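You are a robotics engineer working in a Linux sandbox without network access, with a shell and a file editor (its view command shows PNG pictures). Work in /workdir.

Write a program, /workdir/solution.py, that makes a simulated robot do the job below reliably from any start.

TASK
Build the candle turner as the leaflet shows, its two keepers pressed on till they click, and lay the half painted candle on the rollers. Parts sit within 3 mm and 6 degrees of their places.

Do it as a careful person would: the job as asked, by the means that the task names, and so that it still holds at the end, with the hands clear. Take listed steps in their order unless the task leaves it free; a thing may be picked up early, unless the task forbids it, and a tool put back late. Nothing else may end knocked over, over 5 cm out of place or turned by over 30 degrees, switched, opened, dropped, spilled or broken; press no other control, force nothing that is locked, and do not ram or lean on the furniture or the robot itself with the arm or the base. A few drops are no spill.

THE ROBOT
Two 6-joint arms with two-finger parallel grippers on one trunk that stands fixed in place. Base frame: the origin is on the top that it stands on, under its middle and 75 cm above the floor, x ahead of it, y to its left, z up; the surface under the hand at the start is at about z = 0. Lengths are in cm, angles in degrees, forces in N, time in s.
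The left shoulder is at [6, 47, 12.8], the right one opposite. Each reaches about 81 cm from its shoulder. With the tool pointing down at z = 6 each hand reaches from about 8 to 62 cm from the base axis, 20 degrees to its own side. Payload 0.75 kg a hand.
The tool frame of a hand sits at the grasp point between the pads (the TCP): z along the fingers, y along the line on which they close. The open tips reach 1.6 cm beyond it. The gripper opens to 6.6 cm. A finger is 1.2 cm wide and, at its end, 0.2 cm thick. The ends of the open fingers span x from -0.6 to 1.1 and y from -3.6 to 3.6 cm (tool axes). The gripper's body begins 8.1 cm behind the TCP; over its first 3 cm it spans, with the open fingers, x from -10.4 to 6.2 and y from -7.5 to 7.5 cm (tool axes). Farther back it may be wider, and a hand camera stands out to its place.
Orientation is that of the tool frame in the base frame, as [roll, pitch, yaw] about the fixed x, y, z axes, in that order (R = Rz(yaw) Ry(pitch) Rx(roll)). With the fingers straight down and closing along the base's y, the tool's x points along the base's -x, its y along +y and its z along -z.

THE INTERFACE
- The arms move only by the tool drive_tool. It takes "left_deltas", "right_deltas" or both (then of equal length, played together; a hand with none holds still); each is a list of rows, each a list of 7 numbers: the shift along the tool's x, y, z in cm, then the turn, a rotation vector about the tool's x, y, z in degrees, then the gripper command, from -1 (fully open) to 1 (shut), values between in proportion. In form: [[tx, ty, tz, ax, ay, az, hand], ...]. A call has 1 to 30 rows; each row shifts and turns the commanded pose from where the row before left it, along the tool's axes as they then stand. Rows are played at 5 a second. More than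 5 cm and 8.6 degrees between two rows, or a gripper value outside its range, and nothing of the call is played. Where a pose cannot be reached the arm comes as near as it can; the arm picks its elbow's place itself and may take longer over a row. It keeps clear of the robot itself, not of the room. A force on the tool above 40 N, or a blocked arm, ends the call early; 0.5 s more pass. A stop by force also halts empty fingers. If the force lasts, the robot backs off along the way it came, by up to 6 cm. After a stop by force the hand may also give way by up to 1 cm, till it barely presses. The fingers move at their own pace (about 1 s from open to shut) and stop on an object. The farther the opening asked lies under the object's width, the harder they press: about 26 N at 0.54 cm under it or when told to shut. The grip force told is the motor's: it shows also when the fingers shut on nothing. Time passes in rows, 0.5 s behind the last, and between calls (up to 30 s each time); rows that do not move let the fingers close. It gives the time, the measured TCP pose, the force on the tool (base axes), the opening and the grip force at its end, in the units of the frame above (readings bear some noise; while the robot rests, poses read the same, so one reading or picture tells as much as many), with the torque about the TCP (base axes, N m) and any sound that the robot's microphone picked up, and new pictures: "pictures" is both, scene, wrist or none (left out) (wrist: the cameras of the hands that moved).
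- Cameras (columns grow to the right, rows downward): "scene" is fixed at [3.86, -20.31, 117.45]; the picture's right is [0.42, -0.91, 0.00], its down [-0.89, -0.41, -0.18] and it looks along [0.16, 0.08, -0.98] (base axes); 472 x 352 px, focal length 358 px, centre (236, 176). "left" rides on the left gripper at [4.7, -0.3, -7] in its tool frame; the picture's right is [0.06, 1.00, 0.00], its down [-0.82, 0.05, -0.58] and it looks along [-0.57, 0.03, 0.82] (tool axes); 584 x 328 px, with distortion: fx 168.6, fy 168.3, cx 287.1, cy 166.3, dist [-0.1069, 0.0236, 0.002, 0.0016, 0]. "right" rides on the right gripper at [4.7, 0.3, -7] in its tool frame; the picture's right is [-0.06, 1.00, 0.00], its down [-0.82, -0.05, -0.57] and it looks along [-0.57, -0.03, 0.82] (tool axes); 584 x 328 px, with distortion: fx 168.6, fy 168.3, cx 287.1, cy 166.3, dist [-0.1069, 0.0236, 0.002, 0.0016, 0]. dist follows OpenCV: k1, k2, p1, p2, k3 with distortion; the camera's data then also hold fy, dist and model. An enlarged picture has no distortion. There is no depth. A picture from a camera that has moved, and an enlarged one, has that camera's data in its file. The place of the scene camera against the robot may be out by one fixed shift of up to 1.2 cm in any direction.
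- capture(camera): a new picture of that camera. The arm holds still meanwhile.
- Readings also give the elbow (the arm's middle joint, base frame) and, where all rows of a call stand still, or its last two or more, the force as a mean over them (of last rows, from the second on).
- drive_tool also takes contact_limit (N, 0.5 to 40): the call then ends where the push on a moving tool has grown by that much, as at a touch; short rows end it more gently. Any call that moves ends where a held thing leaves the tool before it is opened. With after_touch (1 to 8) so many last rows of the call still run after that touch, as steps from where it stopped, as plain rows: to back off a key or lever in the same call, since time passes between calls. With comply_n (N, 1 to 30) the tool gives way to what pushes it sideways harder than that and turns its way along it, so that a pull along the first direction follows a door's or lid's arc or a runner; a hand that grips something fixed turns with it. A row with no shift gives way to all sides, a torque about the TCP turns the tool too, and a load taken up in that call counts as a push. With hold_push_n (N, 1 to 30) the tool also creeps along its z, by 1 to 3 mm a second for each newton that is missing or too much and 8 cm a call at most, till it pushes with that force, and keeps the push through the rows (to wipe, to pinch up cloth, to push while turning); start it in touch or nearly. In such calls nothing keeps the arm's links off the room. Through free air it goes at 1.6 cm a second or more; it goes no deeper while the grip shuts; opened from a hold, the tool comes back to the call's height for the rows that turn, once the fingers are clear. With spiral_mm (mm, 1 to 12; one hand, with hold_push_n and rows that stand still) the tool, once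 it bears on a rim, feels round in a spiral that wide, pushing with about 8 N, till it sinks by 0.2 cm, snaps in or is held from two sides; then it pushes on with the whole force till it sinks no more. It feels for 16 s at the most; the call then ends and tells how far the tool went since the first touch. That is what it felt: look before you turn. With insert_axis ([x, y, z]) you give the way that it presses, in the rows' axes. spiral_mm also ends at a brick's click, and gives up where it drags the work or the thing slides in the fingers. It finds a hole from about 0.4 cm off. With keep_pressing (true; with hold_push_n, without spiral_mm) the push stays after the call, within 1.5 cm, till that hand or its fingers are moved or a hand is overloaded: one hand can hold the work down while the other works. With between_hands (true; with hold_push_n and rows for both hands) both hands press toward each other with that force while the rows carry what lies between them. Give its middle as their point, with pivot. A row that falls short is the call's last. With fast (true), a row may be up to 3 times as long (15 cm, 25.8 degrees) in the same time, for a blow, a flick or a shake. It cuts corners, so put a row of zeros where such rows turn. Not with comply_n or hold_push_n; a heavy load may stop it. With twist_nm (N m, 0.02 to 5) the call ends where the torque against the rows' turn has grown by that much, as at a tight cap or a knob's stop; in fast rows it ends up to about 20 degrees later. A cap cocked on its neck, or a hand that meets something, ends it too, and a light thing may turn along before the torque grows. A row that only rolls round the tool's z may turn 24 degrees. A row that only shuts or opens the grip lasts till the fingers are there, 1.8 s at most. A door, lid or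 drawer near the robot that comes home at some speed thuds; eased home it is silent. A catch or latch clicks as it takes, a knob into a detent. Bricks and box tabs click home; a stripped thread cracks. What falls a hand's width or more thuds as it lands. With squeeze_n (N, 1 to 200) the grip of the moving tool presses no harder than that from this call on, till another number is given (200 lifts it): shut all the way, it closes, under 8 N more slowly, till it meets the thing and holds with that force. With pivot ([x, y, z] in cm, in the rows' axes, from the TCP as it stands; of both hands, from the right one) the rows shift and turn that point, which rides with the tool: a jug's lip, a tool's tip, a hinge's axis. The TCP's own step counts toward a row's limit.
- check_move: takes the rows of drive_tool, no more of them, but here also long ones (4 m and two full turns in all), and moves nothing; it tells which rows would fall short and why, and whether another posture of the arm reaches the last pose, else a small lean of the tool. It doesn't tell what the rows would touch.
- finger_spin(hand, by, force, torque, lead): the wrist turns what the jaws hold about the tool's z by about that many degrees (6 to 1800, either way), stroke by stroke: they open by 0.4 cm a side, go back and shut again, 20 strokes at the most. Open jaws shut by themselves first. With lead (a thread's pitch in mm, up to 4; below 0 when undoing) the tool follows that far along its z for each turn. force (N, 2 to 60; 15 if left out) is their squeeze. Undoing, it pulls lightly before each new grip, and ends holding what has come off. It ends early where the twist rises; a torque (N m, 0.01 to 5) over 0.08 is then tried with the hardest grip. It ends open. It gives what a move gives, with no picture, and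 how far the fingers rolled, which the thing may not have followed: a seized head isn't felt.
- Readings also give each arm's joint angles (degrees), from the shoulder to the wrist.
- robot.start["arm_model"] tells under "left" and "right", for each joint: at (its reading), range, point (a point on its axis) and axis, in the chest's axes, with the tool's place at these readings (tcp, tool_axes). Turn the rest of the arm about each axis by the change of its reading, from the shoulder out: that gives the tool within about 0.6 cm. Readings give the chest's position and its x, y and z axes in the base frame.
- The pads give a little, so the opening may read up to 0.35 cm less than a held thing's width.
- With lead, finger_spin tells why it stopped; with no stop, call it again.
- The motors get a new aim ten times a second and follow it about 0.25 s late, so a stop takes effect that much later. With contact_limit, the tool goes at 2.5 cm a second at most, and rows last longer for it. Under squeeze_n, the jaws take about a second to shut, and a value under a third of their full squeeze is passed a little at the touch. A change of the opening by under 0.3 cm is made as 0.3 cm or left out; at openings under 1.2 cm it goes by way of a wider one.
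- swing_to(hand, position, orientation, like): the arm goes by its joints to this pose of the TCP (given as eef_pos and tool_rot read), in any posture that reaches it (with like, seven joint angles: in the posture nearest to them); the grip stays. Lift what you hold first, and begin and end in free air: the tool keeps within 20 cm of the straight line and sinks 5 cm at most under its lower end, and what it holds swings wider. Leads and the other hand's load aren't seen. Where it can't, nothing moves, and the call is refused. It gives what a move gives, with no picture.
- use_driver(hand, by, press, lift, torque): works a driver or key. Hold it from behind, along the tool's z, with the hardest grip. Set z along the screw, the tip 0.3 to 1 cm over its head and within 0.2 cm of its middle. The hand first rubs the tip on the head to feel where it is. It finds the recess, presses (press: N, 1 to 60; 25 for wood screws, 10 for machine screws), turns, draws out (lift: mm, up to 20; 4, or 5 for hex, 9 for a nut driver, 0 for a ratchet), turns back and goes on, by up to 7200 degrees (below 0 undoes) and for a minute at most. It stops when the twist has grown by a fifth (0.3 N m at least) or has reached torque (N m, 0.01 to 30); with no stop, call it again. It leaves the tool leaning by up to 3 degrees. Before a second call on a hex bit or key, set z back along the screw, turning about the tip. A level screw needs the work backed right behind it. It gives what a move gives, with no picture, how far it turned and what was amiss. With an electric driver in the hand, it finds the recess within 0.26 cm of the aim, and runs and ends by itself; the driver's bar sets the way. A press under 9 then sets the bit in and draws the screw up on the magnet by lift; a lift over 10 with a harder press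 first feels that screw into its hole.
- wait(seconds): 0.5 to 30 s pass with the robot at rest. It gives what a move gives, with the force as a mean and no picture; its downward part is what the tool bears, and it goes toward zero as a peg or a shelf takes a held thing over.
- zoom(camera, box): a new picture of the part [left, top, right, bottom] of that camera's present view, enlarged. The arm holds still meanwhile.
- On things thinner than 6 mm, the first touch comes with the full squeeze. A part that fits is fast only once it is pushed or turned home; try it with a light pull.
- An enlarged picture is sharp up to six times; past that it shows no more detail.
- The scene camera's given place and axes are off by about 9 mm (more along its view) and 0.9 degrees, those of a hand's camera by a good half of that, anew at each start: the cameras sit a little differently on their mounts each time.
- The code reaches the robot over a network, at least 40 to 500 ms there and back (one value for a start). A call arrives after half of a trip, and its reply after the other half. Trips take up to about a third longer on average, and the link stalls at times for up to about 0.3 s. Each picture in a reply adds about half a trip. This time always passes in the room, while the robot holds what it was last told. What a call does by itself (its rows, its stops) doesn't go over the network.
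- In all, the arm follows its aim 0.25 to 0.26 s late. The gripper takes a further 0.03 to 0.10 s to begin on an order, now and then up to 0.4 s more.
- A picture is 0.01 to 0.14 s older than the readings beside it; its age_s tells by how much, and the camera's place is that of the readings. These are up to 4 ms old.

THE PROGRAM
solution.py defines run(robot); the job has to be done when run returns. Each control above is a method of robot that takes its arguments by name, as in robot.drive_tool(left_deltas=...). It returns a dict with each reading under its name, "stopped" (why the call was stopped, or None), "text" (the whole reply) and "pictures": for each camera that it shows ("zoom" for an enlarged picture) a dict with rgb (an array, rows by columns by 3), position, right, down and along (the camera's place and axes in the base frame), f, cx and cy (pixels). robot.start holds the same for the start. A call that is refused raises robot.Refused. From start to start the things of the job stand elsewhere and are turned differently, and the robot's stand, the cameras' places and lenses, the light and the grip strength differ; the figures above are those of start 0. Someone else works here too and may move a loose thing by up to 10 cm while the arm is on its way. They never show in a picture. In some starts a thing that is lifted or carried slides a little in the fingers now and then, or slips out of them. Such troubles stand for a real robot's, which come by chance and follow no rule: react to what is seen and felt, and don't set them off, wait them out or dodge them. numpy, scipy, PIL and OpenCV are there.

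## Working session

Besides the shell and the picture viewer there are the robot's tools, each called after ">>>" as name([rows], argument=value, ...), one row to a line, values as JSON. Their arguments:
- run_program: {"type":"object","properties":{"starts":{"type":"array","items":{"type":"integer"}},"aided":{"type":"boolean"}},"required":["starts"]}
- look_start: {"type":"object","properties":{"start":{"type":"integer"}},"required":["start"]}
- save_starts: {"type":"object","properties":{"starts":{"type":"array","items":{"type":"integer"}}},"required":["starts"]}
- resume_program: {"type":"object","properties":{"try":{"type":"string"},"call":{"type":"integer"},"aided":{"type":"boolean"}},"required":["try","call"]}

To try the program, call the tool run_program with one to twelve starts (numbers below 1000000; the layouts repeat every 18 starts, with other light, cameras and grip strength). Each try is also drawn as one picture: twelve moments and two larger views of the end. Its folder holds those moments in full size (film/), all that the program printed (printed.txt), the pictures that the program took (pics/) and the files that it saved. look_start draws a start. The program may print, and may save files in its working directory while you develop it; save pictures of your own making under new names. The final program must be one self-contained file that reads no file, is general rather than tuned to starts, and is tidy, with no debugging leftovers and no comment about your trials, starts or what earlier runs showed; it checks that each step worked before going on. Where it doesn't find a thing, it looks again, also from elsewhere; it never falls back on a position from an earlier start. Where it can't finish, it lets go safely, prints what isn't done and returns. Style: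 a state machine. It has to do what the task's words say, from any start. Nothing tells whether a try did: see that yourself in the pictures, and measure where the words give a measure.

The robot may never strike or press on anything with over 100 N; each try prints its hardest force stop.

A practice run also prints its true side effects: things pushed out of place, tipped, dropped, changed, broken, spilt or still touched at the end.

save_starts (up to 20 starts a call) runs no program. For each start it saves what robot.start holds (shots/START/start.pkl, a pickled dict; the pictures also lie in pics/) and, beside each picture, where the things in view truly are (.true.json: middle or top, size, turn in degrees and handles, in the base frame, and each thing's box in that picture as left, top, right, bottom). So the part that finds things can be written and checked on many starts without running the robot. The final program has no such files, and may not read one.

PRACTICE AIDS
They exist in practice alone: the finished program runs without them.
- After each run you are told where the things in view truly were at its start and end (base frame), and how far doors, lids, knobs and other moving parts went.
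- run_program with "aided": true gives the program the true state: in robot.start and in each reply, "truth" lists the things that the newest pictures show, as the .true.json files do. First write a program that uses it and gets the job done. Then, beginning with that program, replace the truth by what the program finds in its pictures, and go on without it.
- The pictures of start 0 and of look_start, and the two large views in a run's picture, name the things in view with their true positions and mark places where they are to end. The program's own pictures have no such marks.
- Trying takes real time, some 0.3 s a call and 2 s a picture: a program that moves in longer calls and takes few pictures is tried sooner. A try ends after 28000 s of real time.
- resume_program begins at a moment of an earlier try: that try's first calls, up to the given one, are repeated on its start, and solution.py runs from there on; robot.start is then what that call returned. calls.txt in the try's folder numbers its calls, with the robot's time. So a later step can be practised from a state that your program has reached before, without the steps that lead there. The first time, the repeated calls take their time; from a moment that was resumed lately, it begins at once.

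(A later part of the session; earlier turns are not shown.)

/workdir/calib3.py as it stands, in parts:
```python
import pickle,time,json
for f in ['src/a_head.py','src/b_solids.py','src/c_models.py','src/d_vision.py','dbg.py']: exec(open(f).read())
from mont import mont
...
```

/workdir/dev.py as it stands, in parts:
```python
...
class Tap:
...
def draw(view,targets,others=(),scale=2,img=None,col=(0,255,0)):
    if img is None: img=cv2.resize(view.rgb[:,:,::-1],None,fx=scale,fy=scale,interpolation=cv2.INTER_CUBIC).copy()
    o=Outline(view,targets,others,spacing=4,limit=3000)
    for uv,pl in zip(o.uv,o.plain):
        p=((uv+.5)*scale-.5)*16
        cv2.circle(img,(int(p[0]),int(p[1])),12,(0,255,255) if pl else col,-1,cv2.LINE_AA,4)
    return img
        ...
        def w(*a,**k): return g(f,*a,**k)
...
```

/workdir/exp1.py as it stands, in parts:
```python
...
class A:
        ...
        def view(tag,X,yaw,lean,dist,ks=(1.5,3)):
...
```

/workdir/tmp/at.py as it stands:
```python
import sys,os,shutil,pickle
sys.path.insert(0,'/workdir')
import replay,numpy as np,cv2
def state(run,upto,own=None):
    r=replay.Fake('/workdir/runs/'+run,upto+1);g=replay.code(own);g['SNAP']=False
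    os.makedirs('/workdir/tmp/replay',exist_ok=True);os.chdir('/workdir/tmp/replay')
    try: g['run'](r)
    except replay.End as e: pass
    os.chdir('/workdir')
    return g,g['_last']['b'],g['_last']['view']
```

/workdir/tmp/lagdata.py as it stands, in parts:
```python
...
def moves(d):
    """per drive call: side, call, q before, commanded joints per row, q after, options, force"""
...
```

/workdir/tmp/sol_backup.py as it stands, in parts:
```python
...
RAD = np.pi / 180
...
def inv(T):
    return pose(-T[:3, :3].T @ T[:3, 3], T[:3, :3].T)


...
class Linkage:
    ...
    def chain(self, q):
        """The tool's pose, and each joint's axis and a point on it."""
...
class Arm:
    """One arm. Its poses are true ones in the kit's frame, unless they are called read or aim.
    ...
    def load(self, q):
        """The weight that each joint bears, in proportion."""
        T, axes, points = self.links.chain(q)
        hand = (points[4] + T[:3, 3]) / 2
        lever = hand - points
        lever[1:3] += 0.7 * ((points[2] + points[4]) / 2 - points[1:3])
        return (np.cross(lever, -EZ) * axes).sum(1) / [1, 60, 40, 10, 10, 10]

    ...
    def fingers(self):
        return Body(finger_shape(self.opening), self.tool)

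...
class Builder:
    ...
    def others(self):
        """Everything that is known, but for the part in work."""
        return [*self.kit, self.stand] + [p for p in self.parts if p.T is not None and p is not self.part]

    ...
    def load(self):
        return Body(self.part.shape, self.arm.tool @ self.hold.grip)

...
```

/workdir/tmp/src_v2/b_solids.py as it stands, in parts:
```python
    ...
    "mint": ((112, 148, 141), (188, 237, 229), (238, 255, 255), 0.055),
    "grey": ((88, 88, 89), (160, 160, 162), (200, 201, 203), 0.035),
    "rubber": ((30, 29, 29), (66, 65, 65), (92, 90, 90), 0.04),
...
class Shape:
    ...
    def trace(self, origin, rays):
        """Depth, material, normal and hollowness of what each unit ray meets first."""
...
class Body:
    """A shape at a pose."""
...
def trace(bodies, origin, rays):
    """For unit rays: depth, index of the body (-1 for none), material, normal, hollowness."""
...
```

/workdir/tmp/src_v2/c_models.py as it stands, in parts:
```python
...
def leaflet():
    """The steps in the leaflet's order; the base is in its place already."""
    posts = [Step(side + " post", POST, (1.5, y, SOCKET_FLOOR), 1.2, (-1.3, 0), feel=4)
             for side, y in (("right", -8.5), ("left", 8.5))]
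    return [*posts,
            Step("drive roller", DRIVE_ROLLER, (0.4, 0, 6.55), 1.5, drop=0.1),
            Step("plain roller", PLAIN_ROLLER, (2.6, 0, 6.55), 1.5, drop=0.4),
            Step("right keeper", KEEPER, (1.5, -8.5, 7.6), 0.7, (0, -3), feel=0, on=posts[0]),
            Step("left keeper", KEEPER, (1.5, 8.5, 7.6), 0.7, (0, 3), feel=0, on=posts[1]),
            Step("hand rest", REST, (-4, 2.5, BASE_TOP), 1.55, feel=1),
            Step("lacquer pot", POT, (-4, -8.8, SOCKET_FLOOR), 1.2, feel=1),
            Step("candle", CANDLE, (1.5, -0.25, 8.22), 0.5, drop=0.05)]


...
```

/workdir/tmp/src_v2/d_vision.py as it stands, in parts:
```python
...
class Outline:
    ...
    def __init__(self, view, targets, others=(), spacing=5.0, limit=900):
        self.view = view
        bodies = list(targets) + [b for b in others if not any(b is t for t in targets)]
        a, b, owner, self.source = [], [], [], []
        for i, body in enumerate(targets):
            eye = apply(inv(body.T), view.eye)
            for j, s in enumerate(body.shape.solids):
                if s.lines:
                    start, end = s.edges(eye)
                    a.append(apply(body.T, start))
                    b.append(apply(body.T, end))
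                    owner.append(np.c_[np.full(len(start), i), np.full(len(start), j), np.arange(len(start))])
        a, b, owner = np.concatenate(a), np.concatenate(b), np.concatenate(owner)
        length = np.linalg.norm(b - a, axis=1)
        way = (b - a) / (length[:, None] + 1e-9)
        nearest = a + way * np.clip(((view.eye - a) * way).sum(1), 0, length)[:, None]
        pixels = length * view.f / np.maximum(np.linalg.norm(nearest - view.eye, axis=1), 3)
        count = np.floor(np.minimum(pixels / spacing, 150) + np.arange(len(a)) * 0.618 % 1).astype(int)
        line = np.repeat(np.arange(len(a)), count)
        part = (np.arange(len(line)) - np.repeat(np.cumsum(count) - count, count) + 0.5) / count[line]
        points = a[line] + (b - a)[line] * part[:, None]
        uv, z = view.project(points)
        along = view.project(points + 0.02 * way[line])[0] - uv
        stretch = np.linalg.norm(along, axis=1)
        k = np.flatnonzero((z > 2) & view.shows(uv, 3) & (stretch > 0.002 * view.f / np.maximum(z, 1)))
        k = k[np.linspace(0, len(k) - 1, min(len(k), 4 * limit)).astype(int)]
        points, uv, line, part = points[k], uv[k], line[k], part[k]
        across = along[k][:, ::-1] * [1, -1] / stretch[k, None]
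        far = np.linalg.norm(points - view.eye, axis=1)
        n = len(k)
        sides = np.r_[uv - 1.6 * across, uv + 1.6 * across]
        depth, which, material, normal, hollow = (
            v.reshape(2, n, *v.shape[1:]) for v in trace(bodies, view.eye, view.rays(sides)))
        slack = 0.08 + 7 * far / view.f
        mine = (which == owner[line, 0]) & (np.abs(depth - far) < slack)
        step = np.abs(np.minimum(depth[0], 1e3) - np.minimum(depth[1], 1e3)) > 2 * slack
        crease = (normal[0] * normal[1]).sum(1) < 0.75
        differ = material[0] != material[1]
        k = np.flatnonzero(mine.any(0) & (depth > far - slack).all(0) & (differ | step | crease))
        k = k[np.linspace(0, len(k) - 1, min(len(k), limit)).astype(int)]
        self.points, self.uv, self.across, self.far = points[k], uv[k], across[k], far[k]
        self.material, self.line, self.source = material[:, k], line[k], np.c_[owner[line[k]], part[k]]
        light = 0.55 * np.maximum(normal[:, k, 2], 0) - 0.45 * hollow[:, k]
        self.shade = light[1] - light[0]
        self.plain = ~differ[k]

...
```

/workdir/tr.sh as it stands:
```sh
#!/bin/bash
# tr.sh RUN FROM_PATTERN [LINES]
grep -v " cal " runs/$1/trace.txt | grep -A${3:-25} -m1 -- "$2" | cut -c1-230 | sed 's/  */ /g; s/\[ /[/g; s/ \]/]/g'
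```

View /workdir/tmp/m.png

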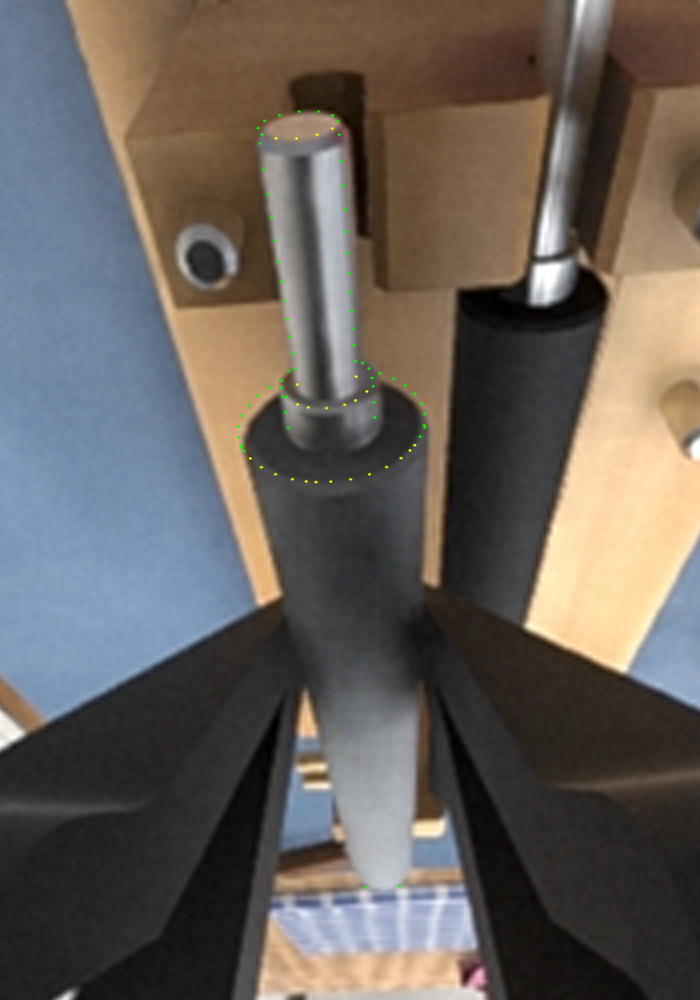

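```bash
cd /workdir; python3 - <<'EOF'
import re
p='src/d_vision.py';s=open(p).read()
s=s.replace("""        a, b, owner, self.source = [], [], [], []
""","""        a, b, owner = [], [], []
""")
s=s.replace("""                    owner.append(np.c_[np.full(len(start), i), np.full(len(start), j), np.arange(len(start))])
""","""                    owner.append(np.tile([i, s.radii is not None], (len(start), 1)))
""")
s=s.replace("""            for j, s in enumerate(body.shape.solids):
""","""            for s in body.shape.solids:
""")
s=s.replace("""        points, uv, line, part = points[k], uv[k], line[k], part[k]
""","""        points, uv, line = points[k], uv[k], line[k]
""")
s=s.replace("""        sides = np.r_[uv - 1.6 * across, uv + 1.6 * across]
        depth, which, material, normal, hollow = (
            v.reshape(2, n, *v.shape[1:]) for v in trace(bodies, view.eye, view.rays(sides)))
        slack = 0.08 + 7 * far / view.f
        mine = (which == owner[line, 0]) & (np.abs(depth - far) < slack)
        step = np.abs(np.minimum(depth[0], 1e3) - np.minimum(depth[1], 1e3)) > 2 * slack
""","""        rays = view.rays(np.r_[uv - 1.6 * across, uv + 1.6 * across])
        rays, depth, which, material, normal, hollow = (
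            v.reshape(2, n, *v.shape[1:]) for v in (rays, *trace(bodies, view.eye, rays)))
        slack = 0.08 + 7 * far / view.f
        step = np.abs(np.minimum(depth[0], 1e3) - np.minimum(depth[1], 1e3)) > 2 * slack
        own, curved = which == owner[line, 0], owner[line, 1] == 1
        slack = slack / np.where(own & curved, np.clip(2 * np.abs((normal * rays).sum(-1)), 0.3, 1), 1)
        mine = own & (np.abs(depth - far) < slack)
""")
s=s.replace("""        self.material, self.line, self.source = material[:, k], line[k], np.c_[owner[line[k]], part[k]]
""","""        self.material, self.line = material[:, k], line[k]
""")
s=s.replace("""        self.points, self.uv, self.across, self.far = points[k], uv[k], across[k], far[k]
""","""        self.points, self.uv, self.across = points[k], uv[k], across[k]
""")
open(p,'w').write(s)
p='src/b_solids.py';s=open(p).read()
s=s.replace('"grey": ((88, 88, 89),','"grey": ((52, 52, 53),')
open(p,'w').write(s)
p='src/c_models.py';s=open(p).read()
s=s.replace('(2.6, 0, 6.55), 1.5, drop=0.4)','(2.6, 0, 6.55), 1.5, drop=0.8)')
open(p,'w').write(s)
EOF
grep -n "\.far\b\|\.source" src/*.py dev.py
cat > tmp/t10.py <<'EOF'
from at import *
g,b,v=state('016_start2',149);globals().update(g)
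print('\n'.join(l for l in _out if 'load' in l or 'refine' in l))
tool=v.T@inv(b.arm.mount);load=Body(b.part.shape,tool@b.hold.grip)
img=draw(v,[load],b.others()+[Body(v.fingers.shape,tool)],scale=4)
cv2.imwrite('tmp/m.png',img[0:1000,800:1500])
EOF
python3 tmp/t10.py
```

```text
retries []
 23   34   refine 0.88 [0.03 0.05 0.  ] [0.5 0.  0.2] [  5.04 -17.49   0.9 ] r[ 0. -0.  0.]
 25   36   refine 0.82 [-0.01 -0.01 -0.  ] [-0.1  0.1 -0.3] [  5.02 -17.5    0.9 ] r[ 0. -0. -0.]
 31   44   load 0.66 [0.01 0.   0.24] [-0.  -0.1  0. ] vs target [-1.39 -0.04  2.83] [-0.  -0.2 -0.2]
 33   45   load 0.65 [0. 0. 0.] [-0. -0. -0.] vs target [-0.05 -0.02  2.1 ] [-0.1 -0.1 -0.2]
 40   53   load 0.62 [0. 0. 0.] [ 0. -0. -0.] vs target [0.04 0.06 0.14] [ 0.  -0.3  0.1]
 54   75   refine 0.77 [0.01 0.04 0.  ] [-0.3  0.1 -0.3] [ 5.04 17.54  0.9 ] r[-0. -0. -0.]
 56   77   refine 0.81 [ 0.02 -0.02  0.  ] [-0.  -0.1  0.3] [ 5.07 17.52  0.9 ] r[-0. -0. -0.]
 62   87   load 0.66 [ 0.24  0.26 -0.21] [0.7 0.1 0.3] vs target [-0.16  0.7   2.41] [ 0.3  1.  -0.5]
 70  107   refine 0.90 [-0.07  0.39  0.  ] [-0.2 -0.1  0. ] [-13.12   2.3    0.9 ] r[ -0.  -0. -60.]
 72  109   refine 0.87 [-0.01  0.01  0.01] [-0.1  0.   0.2] [-13.12   2.3    0.91] r[ -0.  -0. -60.]
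 78  121   load 0.72 [-0.03  0.01 -0.03] [ 0.2 -0.7  0.1] vs target [-1.17 -0.01  3.21] [-0.2 -0.8 -0.2]
 80  123   load 0.72 [-0.  0. -0.] [0. 0. 0.] vs target [-0.06  0.04  2.13] [-0.2 -0.  -0.1]
 85  129   load 0.71 [ 0. -0.  0.] [0. 0. 0.] vs target [0.03 0.01 0.  ] [ 0.4 -0.2  0. ]
 91  139   refine 0.87 [-0.03 -0.12  0.  ] [0.1 0.  0.1] [-10.05  24.41   3.  ] r[0. 0. 0.]
 93  141   refine 0.89 [-0.01  0.02 -0.  ] [ 0.  0. -0.] [-10.06  24.43   3.  ] r[0. 0. 0.]
 99  151   load 0.82 [-0.   -0.01 -0.  ] [-0. -0. -0.] vs target [ 0.1  -0.07  3.24] [-0.2 -0.2 -0.1]
101  153   load 0.83 [-0. -0. -0.] [-0. -0. -0.] vs target [-0.06 -0.24  2.54] [1.5 0.2 0.1]
```

View /workdir/tmp/m.png

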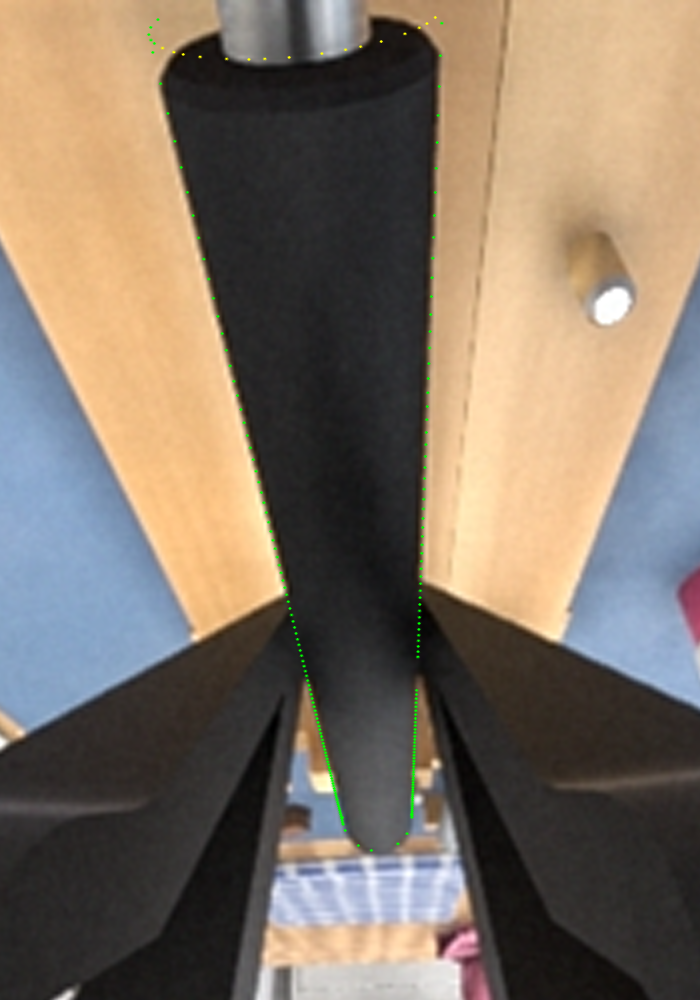

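```bash
cd /workdir; ./tr.sh 016_start3 "== prepare right keeper" 105 | cut -c1-170
```

```text
169 254 == prepare right keeper 
169 254 plan right [10.26 -29.34 0.9] r[0. 0. 139.] tilt 0 w1.6 open 3.4 seat
169 254 == approach right keeper 
170 261 move r [10.4 -29.7 10.3] [-0.15 -0.08 0.22] [-0. 0. 0.] w6.61 [7. 2. -2.]
171 261 refine 0.97 [0.01 -0.03 -0.] [0.1 -0. 0.4] [10.27 -29.37 0.9] r[0. -0. 139.]
172 264 move r [10.5 -29.8 5.6] [-0.04 -0.16 0.03] [-0.1 -0.1 -0.] w3.38 [-0. 0. 4.]
173 264 refine 0.98 [0.04 -0.04 -0.] [0. 0.1 -0.1] [10.31 -29.41 0.89] r[0. -0. 139.]
174 266 move r [10.6 -29.8 3.1] [0.02 -0.1 0.01] [-0.1 -0.1 -0.2] w3.38 [1. 1. 5.]
174 266 == grasp right keeper 
175 267 grip w1.52 27.7
176 269 move r [10.5 -29.7 5.4] [-0.1 -0. -0.11] [0.2 0.1 -0.2] w1.52 [1. 0. -6.]
176 269 == bring right keeper 
177 272 move r [2. -11.6 12.4] [0.1 -0.1 -0.09] [-0.2 -0.2 -0.1] w1.52 [2. 1. -5.]
178 272 load 0.91 [-0.02 -0.01 0.06] [-0. 1.2 0.] vs target [0.12 -3.11 2.54] [-0.1 1. -0.1]
178 272 base 0.80 [-0.03 -0.04 -0.] [-0. -0. -0.1]
178 272 pins 0.69 94 [-0. 0.02 -0.] [-0.1 0. -0.3]
179 275 move r [1.8 -8.7 11.5] [-0.01 -0.14 -0.03] [0. 0.1 -0.3] w1.52 [-6. -5. -1.]
180 275 load 0.74 [0. -0.01 0.] [0. 0. -0.] vs target [0.03 -0.1 1.61] [0. -0. -0.2]
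181 276 move r [1.7 -8.6 10.8] [-0.12 -0.13 -0.26] [-0. 0. 0.] w1.52 [1. 2. 3.]
182 278 move r [1.7 -8.6 10.7] [-0.13 -0.06 -0.3] [-0.1 0.1 0.2] w1.52 [-7. -6. -1.]
183 278 move r [1.8 -8.5 10.9] [0.03 0.05 0.07] [-0. 0. 0.1] w1.52 [-7. -7. -2.]
183 278 == insert right keeper 
184 280 move r [1.7 -8.6 10.1] [-0.04 -0.08 0.01] [-0. 0. -0.] w1.52 [1. 2. 4.]
185 282 move r [1.8 -8.6 10.] [0.01 -0.05 0.31] [0.1 -0.1 -0.1] w1.52 [1. 1. 8.]
187 285 pushed (8,) [0.07 0.05 0.21] [0.3 -0.3 -0.1] [-2. -1. -2.]
188 287 ! heard: snap
189 288 pushed (12,) [0.16 0.25 -0.01] [0.7 -1.1 0.2] [1. 2. 2.]
190 289 move r [1.9 -8.4 9.8] [0.08 0.17 0.02] [0.1 -0.5 0.] w1.52 [-3. -2. -1.]
191 291 grip w3.23 0.1
192 292 move r [1.9 -8.5 11.9] [0.02 0.03 0.07] [0.1 0. 0.2] w3.23 [1. 2. -5.]
193 294 move r [2. -8.5 14.4] [0.02 -0.04 -0.04] [0. -0.2 0.2] w6.61 [1. 1. -5.]
193 294 == check right keeper 
194 294 base 0.92 [-0.02 -0.03 -0.] [-0. -0. -0.1]
194 294 miss 0.02 0.03 1.7 fit 0.77
194 294 == choose right keeper 
194 294 == prepare left keeper 
194 294 plan left [1.47 26.44 0.9] r[-0. 0. 5.] tilt 0 w1.6 open 3.4 [-13. 14. 0.9] r[0. 0. -60.]
194 294 == approach left keeper 
195 299 move r [-12.8 -40.9 24.7] [0.05 0.07 -0.02] [0.1 0. 0.3] w6.61 [6. -1. 4.]
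196 303 move l [1.8 26.4 10.2] [-0.09 -0.05 0.07] [-0. 0.1 -0.1] w6.61 [-7. 7. -0.]
197 303 refine 0.97 [0.03 -0.04 -0.] [0. -0. 0.5] [1.5 26.4 0.9] r[-0. 0. 5.]
198 306 move l [1.9 26.6 5.6] [0.02 0.14 0.04] [0. 0. -0.2] w3.38 [2. -1. 4.]
199 306 refine 0.95 [0. -0. -0.] [0. 0.1 -0.2] [1.5 26.4 0.89] r[-0. 0. 5.]
200 308 move l [1.9 26.5 3.] [0.03 0.03 -0.08] [-0. 0.1 0.1] w3.38 [2. -3. 3.]
200 308 == grasp left keeper 
201 309 grip w1.52 28.2
202 311 move l [1.8 26.5 5.5] [-0.04 0.02 0.06] [-0.1 -0.1 -0.1] w1.52 [2. -2. -6.]
202 311 == set_down left keeper 
203 315 move l [-12.7 13.9 8.5] [0.12 0.17 0.05] [-0. -0.1 0.1] w1.52 [-5. 12. -1.]
204 316 move l [-12.8 13.9 5.4] [-0.02 0.17 -0.01] [0. -0.1 -0.2] w1.52 [1. -1. 3.]
205 316 load 0.85 [-0. -0.01 0.09] [0. 0.4 -0.1] vs target [0.01 0.03 2.43] [0.4 0.3 -0.1]
206 319 move l [-12.8 13.8 3.4] [-0. 0.05 -0.18] [0.4 0. 0.1] w1.52 [1. -2. 3.]
207 320 move l [-12.9 13.6 3.] [-0.07 -0.1 0.09] [-0.2 -0.1 -0.3] w1.52 [0. -0. 6.]
208 322 grip w3.23 0.1
209 323 move l [-13. 13.6 4.9] [-0.09 -0.02 0.1] [-0.1 0.2 -0.1] w3.23 [1. -1. -6.]
210 325 move l [-13. 13.7 7.5] [0.03 0.07 0.02] [0.2 -0.1 -0.1] w6.61 [0. -1. -6.]
210 325 == prepare left keeper 
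210 325 plan right [-13.07 13.9 0.9] r[0. 0. -60.] tilt 15 w1.6 open 3.4 seat
210 325 == approach left keeper 
211 330 move l [-12.2 64.3 25.] [0.05 0.12 0.07] [0.2 0.1 -0.2] w6.61 [6. 0. 4.]
212 336 move r [-13.1 13.9 10.1] [0.01 0.02 -0.06] [0.1 -0.2 0.1] w6.61 [-3. -10. 0.]
213 336 refine 0.88 [0.03 -0.08 -0.] [-0.2 -0.1 0.] [-13.03 13.81 0.9] r[-0. -0. -60.]
214 338 move r [-13.2 13.9 5.7] [-0.11 0.05 0.01] [-0. 0.2 -0.] w3.38 [1. 1. 3.]
215 338 refine 0.73 [-0. 0.01 -0.] [0. 0. -0.1] [-13.04 13.82 0.9] r[-0. -0. -60.]
216 340 move r [-13. 13.8 3.2] [0.01 -0.08 0.05] [-0.1 0.2 -0.] w3.38 [0. 2. 4.]
216 340 == grasp left keeper 
217 342 grip w1.52 28.2
218 343 move r [-12.9 13.8 5.7] [0.09 0.06 0.05] [-0.1 -0.1 -0.1] w1.52 [1. 2. -6.]
218 343 == bring left keeper 
219 350 move r [1.5 11.5 12.5] [0.03 0.03 -0.09] [-0. 0.2 0.1] w1.52 [-5. -10. -2.]
220 350 load 0.90 [0.06 -0.01 0.09] [0. -0.7 0.] vs target [0.04 2.99 2.5] [0. -0.6 -0.2]
220 350 base 0.80 [-0.03 -0.02 0.] [0. -0. 0.]
220 350 pins 0.66 114 [0.08 -0.11 0.] [1. 0.2 -0.2]
221 354 move r [1.6 8.4 11.6] [0.02 0.04 -0.04] [-0. 0.2 0.1] w1.52 [10. 17. 1.]
222 354 load 0.85 [-0. -0. 0.] [-0. 0. 0.] vs target [0.04 0.06 1.66] [0. 0.1 0.1]
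223 355 move r [1.6 8.4 11.4] [0.09 0.04 0.23] [0.2 -0.1 0.1] w1.52 [9. 14. 1.]
224 356 move r [1.5 8.3 10.8] [-0.01 -0.09 -0.33] [-0. 0.1 -0.] w1.52 [6. 9. 1.]
225 357 move r [1.5 8.4 10.9] [0.01 0.06 -0.06] [0.1 -0.3 -0.1] w1.52 [-7. -13. -2.]
226 358 move r [1.5 8.4 10.9] [-0.03 0.09 -0.01] [0.1 -0.2 0.1] w1.52 [-4. -6. -1.]
227 359 move r [1.5 8.4 11.] [0. 0.02 0.08] [-0.1 0.3 -0.3] w1.52 [-8. -12. -2.]
227 359 == insert left keeper 
228 361 move r [1.6 8.3 10.5] [0.06 -0.04 0.31] [-0. 0.1 -0.2] w1.52 [9. 16. 2.]
229 379 ! the right tool went since the first touch: [0.0, -0.52, -0.17]
230 380 pushed (8, 3) [0.13 -0.33 0.39] [2.4 -1.8 0.1] [1. 2. -0.]
231 382 move r [1.6 8.4 10.4] [0.13 0.08 0.53] [0.6 -0.5 0.1] w1.52 [-7. -12. 1.]
232 382 load 0.79 [-0. 0.01 -0.] [0. -0. -0.] vs target [0.13 0.1 0.46] [0.7 -0.5 0.2]
232 382 miss 0.20 0.46 1.7 fit 0.68
233 384 move r [1.6 8.4 11.5] [-0.06 0.03 0.01] [0.2 -0. 0.] w1.52 [2. 2. -6.]
233 384 == bring left keeper tries 1
234 386 move r [1.5 11.3 13.] [-0.03 -0.01 0.02] [0.1 -0.1 0.] w1.52 [-9. -15. -4.]
235 387 move r [1.5 11.3 12.5] [-0.02 -0.02 -0.2] [-0.1 0.1 -0.] w1.52 [1. 2. 4.]
236 387 load 0.92 [-0.01 -0. -0.04] [0.1 -1.3 -0.1] vs target [-0.01 2.97 2.51] [-0.2 -1.3 0.]
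236 387 base 0.73 [-0.02 0. 0.] [0. -0. -0.1]
236 387 pins 0.64 100 [0.1 -0.06 0.] [0.6 0.3 -0.]
237 390 move r [1.6 8.4 11.7] [-0.03 -0. 0.06] [-0.3 -0.1 0.4] w1.52 [10. 18. 0.]
238 390 load 0.79 [0. 0. 0.] [0. -0. 0.] vs target [-0.02 -0.01 1.74] [-0.3 -0.2 0.3]
239 392 move r [1.6 8.4 11.2] [-0.03 0.02 0.04] [0.1 -0. -0.2] w1.52 [2. 3. -3.]
239 392 == insert left keeper tries 1
240 394 move r [1.6 8.5 10.5] [0.01 0.07 0.33] [0.2 -0.1 -0.1] w1.52 [-1. -1. 7.]
241 411 ! the right tool went since the first touch: [-0.18, -0.44, -0.41]
242 412 pushed (8, 3) [-0.07 -0.26 0.16] [1.3 -1.5 -0.1] [-2. -3. -2.]
243 414 move r [1.6 8.5 10.1] [-0.02 0.09 0.3] [0.3 -0.4 0.1] w1.52 [-8. -12. -0.]
245 418 pushed (8,) [0.08 0.37 0.13] [0.8 -0.9 0.4] [5. 9. 3.]
247 421 pushed (12,) [0.13 0.7 0.12] [2.4 -1.8 0.1] [-2. -4. 1.]
249 424 pushed (16,) [0.2 0.9 0.09] [3.8 -3.1 0.] [-3. -5. -0.]
250 428 move r [1.6 8.5 10.1] [0.09 -0.01 0.06] [0.2 -0.1 -0.1] w1.52 [-7. -12. -2.]
```

```bash
cd /workdir; cat tmp/lagdata.py; cat tmp/t9.py | head -50; python3 - <<'EOF'
import pickle
log=pickle.load(open('/workdir/runs/016_start3/log.pkl','rb'))[0]
for i in (185,186,187,188,244,246,248):
    print(i,log[i][0],{k:v for k,v in log[i][1].items() if 'deltas' not in k});r=log[i][2];print('   ',r['right_eef_pos'],r['right_tool_rot'],r['right_contact_force'],r['right_ft_torque'])
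print(log[186][2]['text'])
EOF
```

```text
import sys,os,pickle;sys.path.insert(0,'/workdir')
import replay,numpy as np
from scipy.spatial.transform import Rotation
g=replay.code();globals().update({k:v for k,v in g.items() if not k.startswith('__') and k!='run'})
def moves(d):
    """per drive call: side, call, q before, commanded joints per row, q after, options, force"""
    log=pickle.load(open(d+'/log.pkl','rb'))[0];st=log[0][2];out=[]
    def rd(r,s): return pose(r[s+'_eef_pos'],Rotation.from_euler('xyz',r[s+'_tool_rot'],degrees=True).as_matrix())
    L={s:Linkage(st['arm_model'][s],np.array(st['chest position'])) for s in('left','right')}
    aim={s:None for s in L};q={s:L[s].joints(rd(st,s)) for s in L}
    for i,(name,k,r) in enumerate(log):
        if isinstance(r,str): continue
        if name=='swing_to':
            s=k['hand'];aim[s]=pose(k['position'],Rotation.from_euler('xyz',k['orientation'],degrees=True).as_matrix());q1=L[s].joints(rd(r,s))
            out.append((s,i,q[s],L[s].joints(aim[s])[None],q1,{'swing':1},r));q[s]=q1
        if name=='drive_tool':
            for s in L:
                if s+'_deltas' in k:
                    q1=L[s].joints(rd(r,s));qs=[]
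                    if aim[s] is not None:
                        for row in k[s+'_deltas']:
                            aim[s]=aim[s]@pose(row[:3],Rotation.from_rotvec(np.array(row[3:6])*RAD).as_matrix());qs.append(L[s].joints(aim[s]))
                        opt={a:b for a,b in k.items() if 'deltas' not in a}
                        if r['stopped'] or 'hold_push_n' in k: aim[s]=None
                        else: out.append((s,i,q[s],np.array(qs),q1,opt,r))
                    q[s]=q1
    return L,out
if __name__=='__main__':
    np.set_printoptions(suppress=True,linewidth=200,precision=2)
    L,out=moves(sys.argv[1])
    for s,i,q0,qs,q1,opt,r in out:
        if int(sys.argv[2])<=i<=int(sys.argv[3]): print(i,len(qs),'moved',(q1-q0)/RAD,'lag',(qs[-1]-q1)/RAD,'q',(q1/RAD).round())
exec(open('/workdir/tmp/lagdata.py').read().split("if __name__")[0])
import glob,collections,re
rows=[];msgs=collections.Counter()
class A: pass
for d in sorted(glob.glob('runs/01[234]_*'))+sys.argv[1:]:
    L,out=moves(d);a=A()
    for name,k,r in pickle.load(open(d+'/log.pkl','rb'))[0][1:]:
        if name!='zoom': msgs[re.sub(r'[-\d.]+','#',r if isinstance(r,str) else brief(r))]+=1
    last={}
    for s,i,q0,qs,q1,opt,r in out:
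        a.links=L[s];ld=Arm.load(a,q1)
        if not opt and len(qs)>=2:
            for j in range(6):
                mv=(q1[j]-q0[j])/RAD;c=qs[:,j]/RAD;h=np.sign(mv)
                if abs(mv)>.5 and (np.diff(c)*h>-.02).all(): rows.append((hash(d+s)%100000,j,h,ld[j],(qs[-1,j]-q1[j])/RAD,abs(c[-1]-c[-2]),abs(mv)))
R=np.array(rows);pickle.dump(R,open('tmp/lag.pkl','wb'))
for m,c in msgs.items(): print(c,m)
for j in range(6):
    x=R[R[:,1]==j];h,ld,y=x[:,2],x[:,3],x[:,4]
    for nm,X in (('old',np.c_[h,-ld]),('new',np.c_[h,-ld,h*abs(ld),np.ones(len(h))]),('speed',np.c_[h,-ld,h*abs(ld),h*np.minimum(x[:,5],1.5)])):
        w=np.ones(len(y))
        for _ in range(8): c=np.linalg.lstsq(X*w[:,None],y*w,rcond=1e-6)[0];e=y-X@c;w=1/np.sqrt(1+(e/.2)**2)
        print(j,len(y),nm,c.round(2),'mad %.2f p90 %.2f'%(1.48*np.median(abs(e)),np.percentile(abs(e),90)),end=' | ')
    print()
185 drive_tool {}
    [40.21, -20.49, 9.95] [-175.5, 2.0, -178.6] [0.7, 1.2, 8.4] [-0.15, 0.26, -0.01]
186 drive_tool {'hold_push_n': 8, 'insert_axis': [0.023218104787055566, 0.0015527228420739233, 0.9997292176694005]}
    [40.3, -20.4, 9.89] [-175.8, 2.3, -178.5] [3.1, 1.3, 10.5] [0.05, 0.16, -0.05]
187 swing_to {'hand': 'right', 'position': [40.55698826116846, -20.09587851152585, 11.06456622089248], 'orientation': [-176.73389194454364, 3.450463834186366, -178.5099185232327]}
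    [40.26, -20.4, 9.99] [-175.7, 2.2, -178.6] [-2.5, -1.3, -2.3] [0.01, 0.03, 0.02]
188 drive_tool {'hold_push_n': 12, 'insert_axis': [0.026661287887228387, -0.0019115257393479742, 0.9996426970660772]}
    [40.31, -20.15, 9.77] [-176.4, 3.0, -178.3] [-1.7, -0.1, 14.1] [-0.28, 0.42, -0.02]
244 drive_tool {'hold_push_n': 8, 'insert_axis': [0.22564813892197308, -0.018055091436737652, 0.974041544839983]}
    [40.3, -2.95, 9.98] [-177.6, 15.6, -178.5] [-2.2, -2.4, 8.9] [0.17, 0.07, 0.02]
246 drive_tool {'hold_push_n': 12, 'insert_axis': [0.23424211484228608, -0.02655856565204449, 0.9718154527608208]}
    [40.3, -2.68, 9.96] [-179.2, 16.7, -178.9] [2.7, 7.0, 14.4] [-0.23, 0.4, -0.16]
248 drive_tool {'hold_push_n': 16, 'insert_axis': [0.2504818386703974, -0.05306186393448088, 0.9666660680359559]}
    [40.29, -2.44, 9.89] [179.0, 18.0, -179.3] [-1.4, 1.3, 17.2] [-0.31, 0.4, -0.19]
time_s: 283.8
left_eef_pos: [24.92, 53.12, 24.99]
left_tool_rot: [176.9, -3.0, 178.4]
left_contact_force: [-0.2, -0.7, 0.5]
left_mean force: [0.07, 0.12, 0.0]
left_ft_torque: [0.03, -0.01, 0.0]
left_gripper_width: 6.61
left_finger_force: 0.1
left_joint angles: [-14.1, -29.0, 0.0, 113.3, -3.8, 97.7, -16.3]
left_elbow: [-3.0, 44.7, 41.91]
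right_eef_pos: [40.3, -20.4, 9.89]
right_tool_rot: [-175.8, 2.3, -178.5]
right_contact_force: [3.1, 1.3, 10.5]
right_mean force: [1.25, 1.36, 11.19]
right_ft_torque: [0.05, 0.16, -0.05]
right_gripper_width: 1.52
right_finger_force: 27.7
right_joint angles: [40.0, 18.6, 0.0, 89.9, -4.9, 72.4, 40.1]
right_elbow: [17.72, -37.2, 39.31]
right joints allow a turn about the tool's z of: [130.0, -210.0]
chest position: [0.02, -0.0, 12.81]
chest axes: [[1.0, 0.0, 0.0001], [0.0, 1.0, -0.0001], [-0.0001, 0.0001, 1.0]]
```

```bash
cd /workdir; cat > tmp/t11.py <<'EOF'
exec(open('/workdir/tmp/lagdata.py').read().split("if __name__")[0])
import glob
np.set_printoptions(suppress=True,linewidth=200,precision=3)
class A: pass
for d in sorted(glob.glob('runs/016_*'))+['runs/015_start0']:
    L,out=moves(d);a=A();rows=[]
    for s,i,q0,qs,q1,opt,r in out:
        if s!='right' or 'swing' in opt: continue
        a.links=L[s];ld=Arm.load(a,q1);T,ax,pt=L[s].chain(q1)
        F=np.array(r[s+'_contact_force']);M=np.array(r[s+'_ft_torque'])
        tau=(np.cross(ax,T[:3,3]-pt)@F)/100+ax@M
        rows.append(np.r_[tau,ld,(qs[-1]-q1)/RAD])
    R=np.array(rows);print(d,len(R))
    for j in range(6):
        X=np.c_[R[:,j],R[:,6+j],np.ones(len(R))];y=R[:,12+j];w=np.ones(len(y))
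        for _ in range(8): c=np.linalg.lstsq(X*w[:,None],y*w,rcond=1e-6)[0];e=y-X@c;w=1/np.sqrt(1+(e/.05)**2)
        print('  ',j,c,'mad %.3f'%(1.48*np.median(abs(e))),'tau sd %.2f'%R[:,j].std(),'lag sd %.2f'%y.std())
EOF
python3 tmp/t11.py
```

```text
runs/016_start1 235
   0 [-0.256  0.    -0.036] mad 0.207 tau sd 0.32 lag sd 0.19
   1 [-0.292 -0.351 -0.335] mad 0.441 tau sd 1.94 lag sd 0.72
   2 [-0.165 -2.128  1.476] mad 0.354 tau sd 2.34 lag sd 0.57
   3 [-0.09  -0.297 -0.007] mad 0.175 tau sd 0.18 lag sd 0.20
   4 [0.078 0.124 0.009] mad 0.343 tau sd 1.34 lag sd 0.35
   5 [-2.537  0.     0.027] mad 0.277 tau sd 0.04 lag sd 0.30
runs/016_start2 206
   0 [-0.263  0.     0.002] mad 0.177 tau sd 0.31 lag sd 0.18
   1 [-0.177 -0.487 -0.174] mad 0.387 tau sd 2.02 lag sd 0.73
   2 [-0.152 -1.461  0.97 ] mad 0.290 tau sd 2.35 lag sd 0.51
   3 [ 0.077 -0.958  0.051] mad 0.189 tau sd 0.16 lag sd 0.21
   4 [ 0.06   0.309 -0.026] mad 0.291 tau sd 1.39 lag sd 0.33
   5 [-2.488  0.    -0.067] mad 0.312 tau sd 0.04 lag sd 0.28
runs/016_start3 190
   0 [-0.08   0.     0.041] mad 0.184 tau sd 0.43 lag sd 0.17
   1 [-0.23  -0.174 -0.426] mad 0.464 tau sd 1.72 lag sd 0.73
   2 [-0.169 -2.461  1.749] mad 0.321 tau sd 2.02 lag sd 0.55
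   3 [-0.136 -0.496  0.061] mad 0.200 tau sd 0.15 lag sd 0.22
   4 [ 0.096  1.007 -0.029] mad 0.327 tau sd 1.36 lag sd 0.36
   5 [-0.384 -0.     0.011] mad 0.207 tau sd 0.04 lag sd 0.25
runs/016_start4 162
   0 [-0.163  0.    -0.017] mad 0.147 tau sd 0.35 lag sd 0.15
   1 [-0.35  -0.566 -0.187] mad 0.421 tau sd 1.74 lag sd 0.74
   2 [-0.161 -1.642  1.139] mad 0.225 tau sd 1.93 lag sd 0.43
   3 [-0.262 -1.027  0.048] mad 0.157 tau sd 0.14 lag sd 0.21
   4 [ 0.009 -0.307 -0.095] mad 0.296 tau sd 1.24 lag sd 0.27
   5 [-1.806  0.     0.062] mad 0.264 tau sd 0.03 lag sd 0.27
runs/015_start0 150
   0 [-0.112  0.    -0.053] mad 0.188 tau sd 0.30 lag sd 0.17
   1 [-0.316 -0.603 -0.161] mad 0.304 tau sd 1.80 lag sd 0.64
   2 [-0.191 -0.905  0.52 ] mad 0.352 tau sd 1.74 lag sd 0.44
   3 [-0.347 -0.476  0.083] mad 0.158 tau sd 0.16 lag sd 0.19
   4 [-0.05  -0.021 -0.148] mad 0.256 tau sd 0.87 lag sd 0.26
   5 [-1.034  0.    -0.02 ] mad 0.234 tau sd 0.03 lag sd 0.27
```

```bash
cd /workdir; ./tr.sh 016_start2 "== prepare left keeper" 16 | cut -c1-170; echo; ./tr.sh 016_start2 "== bring hand rest" 20 | cut -c1-170; echo; ./tr.sh 016_start1 "== prepare hand rest" 24 | cut -c1-170; echo;  ./tr.sh 016_start1 "== prepare candle" 24 | cut -c1-170; grep -m12 search runs/016_start1/trace.txt
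```

```text
220 295 == prepare left keeper 
220 295 plan left [7.88 31.12 0.9] r[-0. 0. 31.] tilt 0 w1.6 open 3.4 [-13. 14. 0.9] r[0. 0. -30.]
220 295 == approach left keeper 
221 300 move r [-12.3 -40.1 25.] [0.05 0.19 0.08] [-0.1 -0. 0.] w6.60 [6. -1. 3.]
222 304 move l [8.3 31.2 10.1] [0.11 -0.11 -0.] [-0.2 0. -0.2] w6.60 [-6. 4. 1.]
223 304 refine 0.94 [0.01 0.01 -0.] [0. 0. 0.3] [7.89 31.13 0.9] r[-0. 0. 31.]
224 306 move l [8.2 31.3 5.7] [0.05 -0.01 0.06] [0.1 -0.2 -0.] w3.40 [1. 0. 4.]
225 306 refine 0.01 [0.01 -0.02 0.] [0. -0. -0.] [7.9 31.11 0.9] r[0. 0. 31.]
226 308 move l [8.3 31.3 11.8] [-0.02 0.01 0.1] [0.1 0.1 -0.] w3.40 [2. -1. -6.]
227 310 grip w6.60 0.1
228 310 search -> [4.06 23.37 0.9] r[-0. 0. 37.]
228 310 == prepare left keeper tries 1
228 310 plan left [4.06 23.37 0.9] r[-0. 0. 37.] tilt 0 w1.6 open 3.4 [-13. 14. 0.9] r[0. 0. -30.]
228 310 == approach left keeper tries 1
229 312 move l [4.2 23.5 10.] [-0.13 -0.12 -0.07] [0.1 0.3 -0.2] w6.60 [-10. 9. -1.]
230 312 refine 0.94 [0.1 0.04 -0.] [-0.1 0. -0.4] [4.16 23.41 0.9] r[-0. 0. 36.]
231 314 move l [4.5 23.6 5.7] [0.08 -0.03 0.14] [0.1 -0. 0.1] w3.40 [1. -1. 3.]

287 405 == bring hand rest 
288 409 move r [-3.9 2.9 13.7] [0.07 0.11 0.03] [-0.2 0.4 -0.2] w2.09 [-9. -10. -4.]
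289 411 move r [-4. 2.6 8.6] [0.02 -0.14 0.08] [-0.3 0.1 -0.1] w2.09 [2. 1. 4.]
290 411 load 0.95 [-0.41 -0. 0.2] [-0.2 -1.1 -0.] vs target [0.04 0.26 3.4] [0.8 0.3 -0.2]
290 411 base 0.91 [-0.01 0.01 0.] [0. -0. -0.]
291 412 move r [-4. 2.4 7.7] [0.01 -0.03 -0.07] [0.2 0.2 -0.1] w2.09 [2. 1. 3.]
292 412 load 0.96 [-0. 0. -0.] [0. 0. -0.] vs target [0.01 -0.07 2.44] [0.1 0.2 -0.2]
292 412 base 0.91 [-0. 0.01 0.] [0. 0. -0.1]
293 414 move r [-4. 2.5 7.4] [-0.02 0.07 0.06] [0.1 0. -0.1] w2.09 [2. 2. 4.]
294 414 move r [-3.9 2.3 7.2] [0.07 -0.05 0.] [-0.1 -0.4 0.] w2.09 [1. 2. 3.]
295 415 move r [-4. 2.4 7.1] [0.03 -0.02 0.] [-0.1 -0.2 0.] w2.09 [-6. -7. -0.]
295 415 == insert hand rest 
296 417 move r [-3.9 2.4 6.5] [0.07 -0.01 0.21] [0.3 0.1 0.1] w2.09 [0. 1. 9.]
297 418 move r [-4. 2.4 6.5] [0.07 -0. 0.6] [0.2 -0.4 0.] w2.09 [0. -2. 13.]
298 418 load 0.96 [-0. 0. -0.] [0. -0. -0.] vs target [0.05 -0.08 1.3] [0.2 -0.4 0.]
298 418 miss 0.09 1.30 0.4 fit 0.94
299 420 move r [-4.1 2.3 7.4] [-0.12 -0.03 -0.19] [-0.1 0.1 0.] w2.09 [0. 1. -5.]
299 420 == bring hand rest tries 1
300 421 move r [-4. 2.4 13.3] [-0.01 -0.01 -0.09] [0.2 -0. 0.2] w2.09 [-6. -9. -2.]
301 423 move r [-4. 2.4 8.6] [-0.04 -0. -0.16] [0.1 0.1 0.1] w2.09 [2. 2. 3.]
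302 423 load 0.89 [-0.02 -0. -0.01] [-0. -0.5 -0.1] vs target [-0.04 -0.02 3.38] [0.6 0.1 0.2]

285 524 == prepare hand rest 
285 524 plan right [-14.37 -5.95 0.9] r[-0. 0. 104.] tilt 0 w2.2 open 4.0 seat
285 524 == approach hand rest 
287 534 move r [-14. -5.8 10.4] [0.03 0.03 0.01] [0.3 -0. 0.3] w6.55 [6. 9. 1.]
288 534 refine 0.94 [0.07 0.05 -0.01] [0. 0.4 0.] [-14.31 -5.91 0.89] r[0. 0. 104.]
289 537 move r [-13.9 -5.7 5.9] [-0.01 0.08 0.01] [0.1 0.1 -0.] w3.94 [0. 2. 4.]
290 537 refine 0.90 [-0.16 -0.06 0.] [0.1 -0.2 -0.1] [-14.46 -5.97 0.89] r[0. 0. 104.]
291 540 move r [-14.1 -5.9 3.5] [0.02 -0.07 0.09] [0.1 0.1 0.1] w3.94 [1. 1. 5.]
291 540 == grasp hand rest 
292 542 grip w2.11 33.3
293 544 move r [-14.2 -5.9 5.8] [-0.06 0.01 -0.12] [-0.1 -0.2 -0.1] w1.79 [1. -0. -6.]
293 544 == bring hand rest 
294 546 ! stopped in row 1 (right hand): the held thing left the tool; the commanded pose is now the measured one
294 546 move r [-14.3 -5.9 6.] [-10.63 -8.42 -8.78] [-0.1 -0.2 -75.9] w0.00 [1. 3. 1.]
294 546 == recover hand rest 
295 548 grip w6.59 0.1
296 550 move r [-14.3 -6. 10.8] [-0.07 -0.09 -0.23] [-0.1 0.3 0.1] w6.59 [-1. 1. -7.]
297 551 == find hand rest tries 1
298 556 move r [-11.5 -40.6 24.8] [0.12 0.04 -0.03] [-0.1 -0.2 0.3] w6.59 [7. -0. 4.]
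304 556 search -> [-14.44 -5.94 0.9] r[-0. 0. 103.]
304 556 == prepare hand rest tries 1
304 556 plan right [-14.44 -5.94 0.9] r[-0. 0. 103.] tilt 0 w2.2 open 4.0 seat
304 556 == approach hand rest tries 1
305 566 move r [-14. -5.9 10.4] [0.05 -0.02 0.] [-0.1 -0.2 -0.] w6.59 [-4. -7. 0.]
306 566 refine 0.93 [0.04 0.03 -0.01] [0.1 0.4 -0.] [-14.4 -5.91 0.89] r[0. 0. 103.]

366 683 == prepare candle 
366 683 plan right [-4.08 -24.62 2.75] r[-0. 0. -0.] tilt 0 w2.2 open 4.0 seat
366 683 == approach candle 
367 688 move r [-4. -23.5 11.] [0.05 0.03 0.06] [-0. -0.1 -0.] w6.59 [6. 2. 0.]
368 688 refine 0.92 [0.03 0.11 -0.] [-0.5 0. 0.1] [-4.05 -24.51 2.74] r[-1. -0. 0.]
369 691 move r [-4. -23.4 6.4] [0.08 0.05 -0.] [-0.1 -0.2 -0.] w4.02 [0. 0. 5.]
370 691 refine 0.87 [-0.01 -0.03 0.01] [-0.1 -0. 0.] [-4.06 -24.54 2.75] r[-1. -0. 0.]
371 694 move r [-4.1 -23.4 3.9] [0. 0.08 0.01] [-0.1 0.1 -0.] w4.02 [2. 1. 4.]
371 694 == grasp candle 
372 695 grip w2.03 32.8
373 697 move r [-4. -23.4 6.3] [0.06 0.02 -0.05] [0. 0.1 0.1] w2.15 [0. -0. -8.]
373 697 == bring candle 
374 699 ! stopped in row 1 (right hand): the held thing left the tool; the commanded pose is now the measured one
374 699 move r [-4. -23.4 6.5] [-5.51 -24.24 -7.24] [-0.6 0. 0.3] w0.00 [2. 1. 1.]
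374 699 == recover candle 
375 701 grip w6.59 0.1
376 703 move r [-4. -23.4 11.3] [-0.07 0.04 -0.17] [0.1 0.4 -0.1] w6.59 [-0. 0. -7.]
377 705 == find candle tries 1
378 710 move r [-11.6 -40.6 24.9] [0.02 0.06 0.02] [0.2 0.1 0.2] w6.59 [0. 1. -6.]
384 710 search -> [-4.08 -24.62 2.75] r[-0. 0. -0.]
384 710 == prepare candle tries 1
384 710 plan right [-4.08 -24.62 2.75] r[-0. 0. -0.] tilt 0 w2.2 open 4.0 seat
384 710 == approach candle tries 1
385 719 move r [-4.1 -23.6 10.9] [-0.02 -0.1 0.01] [-0.2 0.1 0.1] w6.59 [2. 0. 5.]
386 719 refine 0.91 [0.02 0.1 -0.] [-0.6 0. 0.1] [-4.07 -24.52 2.74] r[-1. 0. -0.]
 14   10   search -> [ 5.05 17.52  0.9 ] r[ 0. -0. -0.]
 14   10   search -> [  5.02 -17.59   0.9 ] r[-0. -0.  0.]
 14   10   search -> [-10.03  24.53   3.  ] r[ 0. -0. -0.]
 14   10   search -> [-3.98 24.02  3.  ] r[0. 0. 0.]
 14   10   search -> [ 7.48 28.05  0.9 ] r[-0.  0. 61.]
 14   10   search -> [ 10.75 -29.18   0.9 ] r[-0. -0. 12.]
 14   10   search -> [-14.37  -5.95   0.9 ] r[ -0.   0. 104.]
 14   10   search -> [-18.85 -15.18   1.07] r[-61. -60.  73.]
 14   10   search -> [ -4.08 -24.62   2.75] r[-0.  0. -0.]
304  556   search -> [-14.44  -5.94   0.9 ] r[ -0.   0. 103.]
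384  710   search -> [ -4.08 -24.62   2.75] r[-0.  0. -0.]
```

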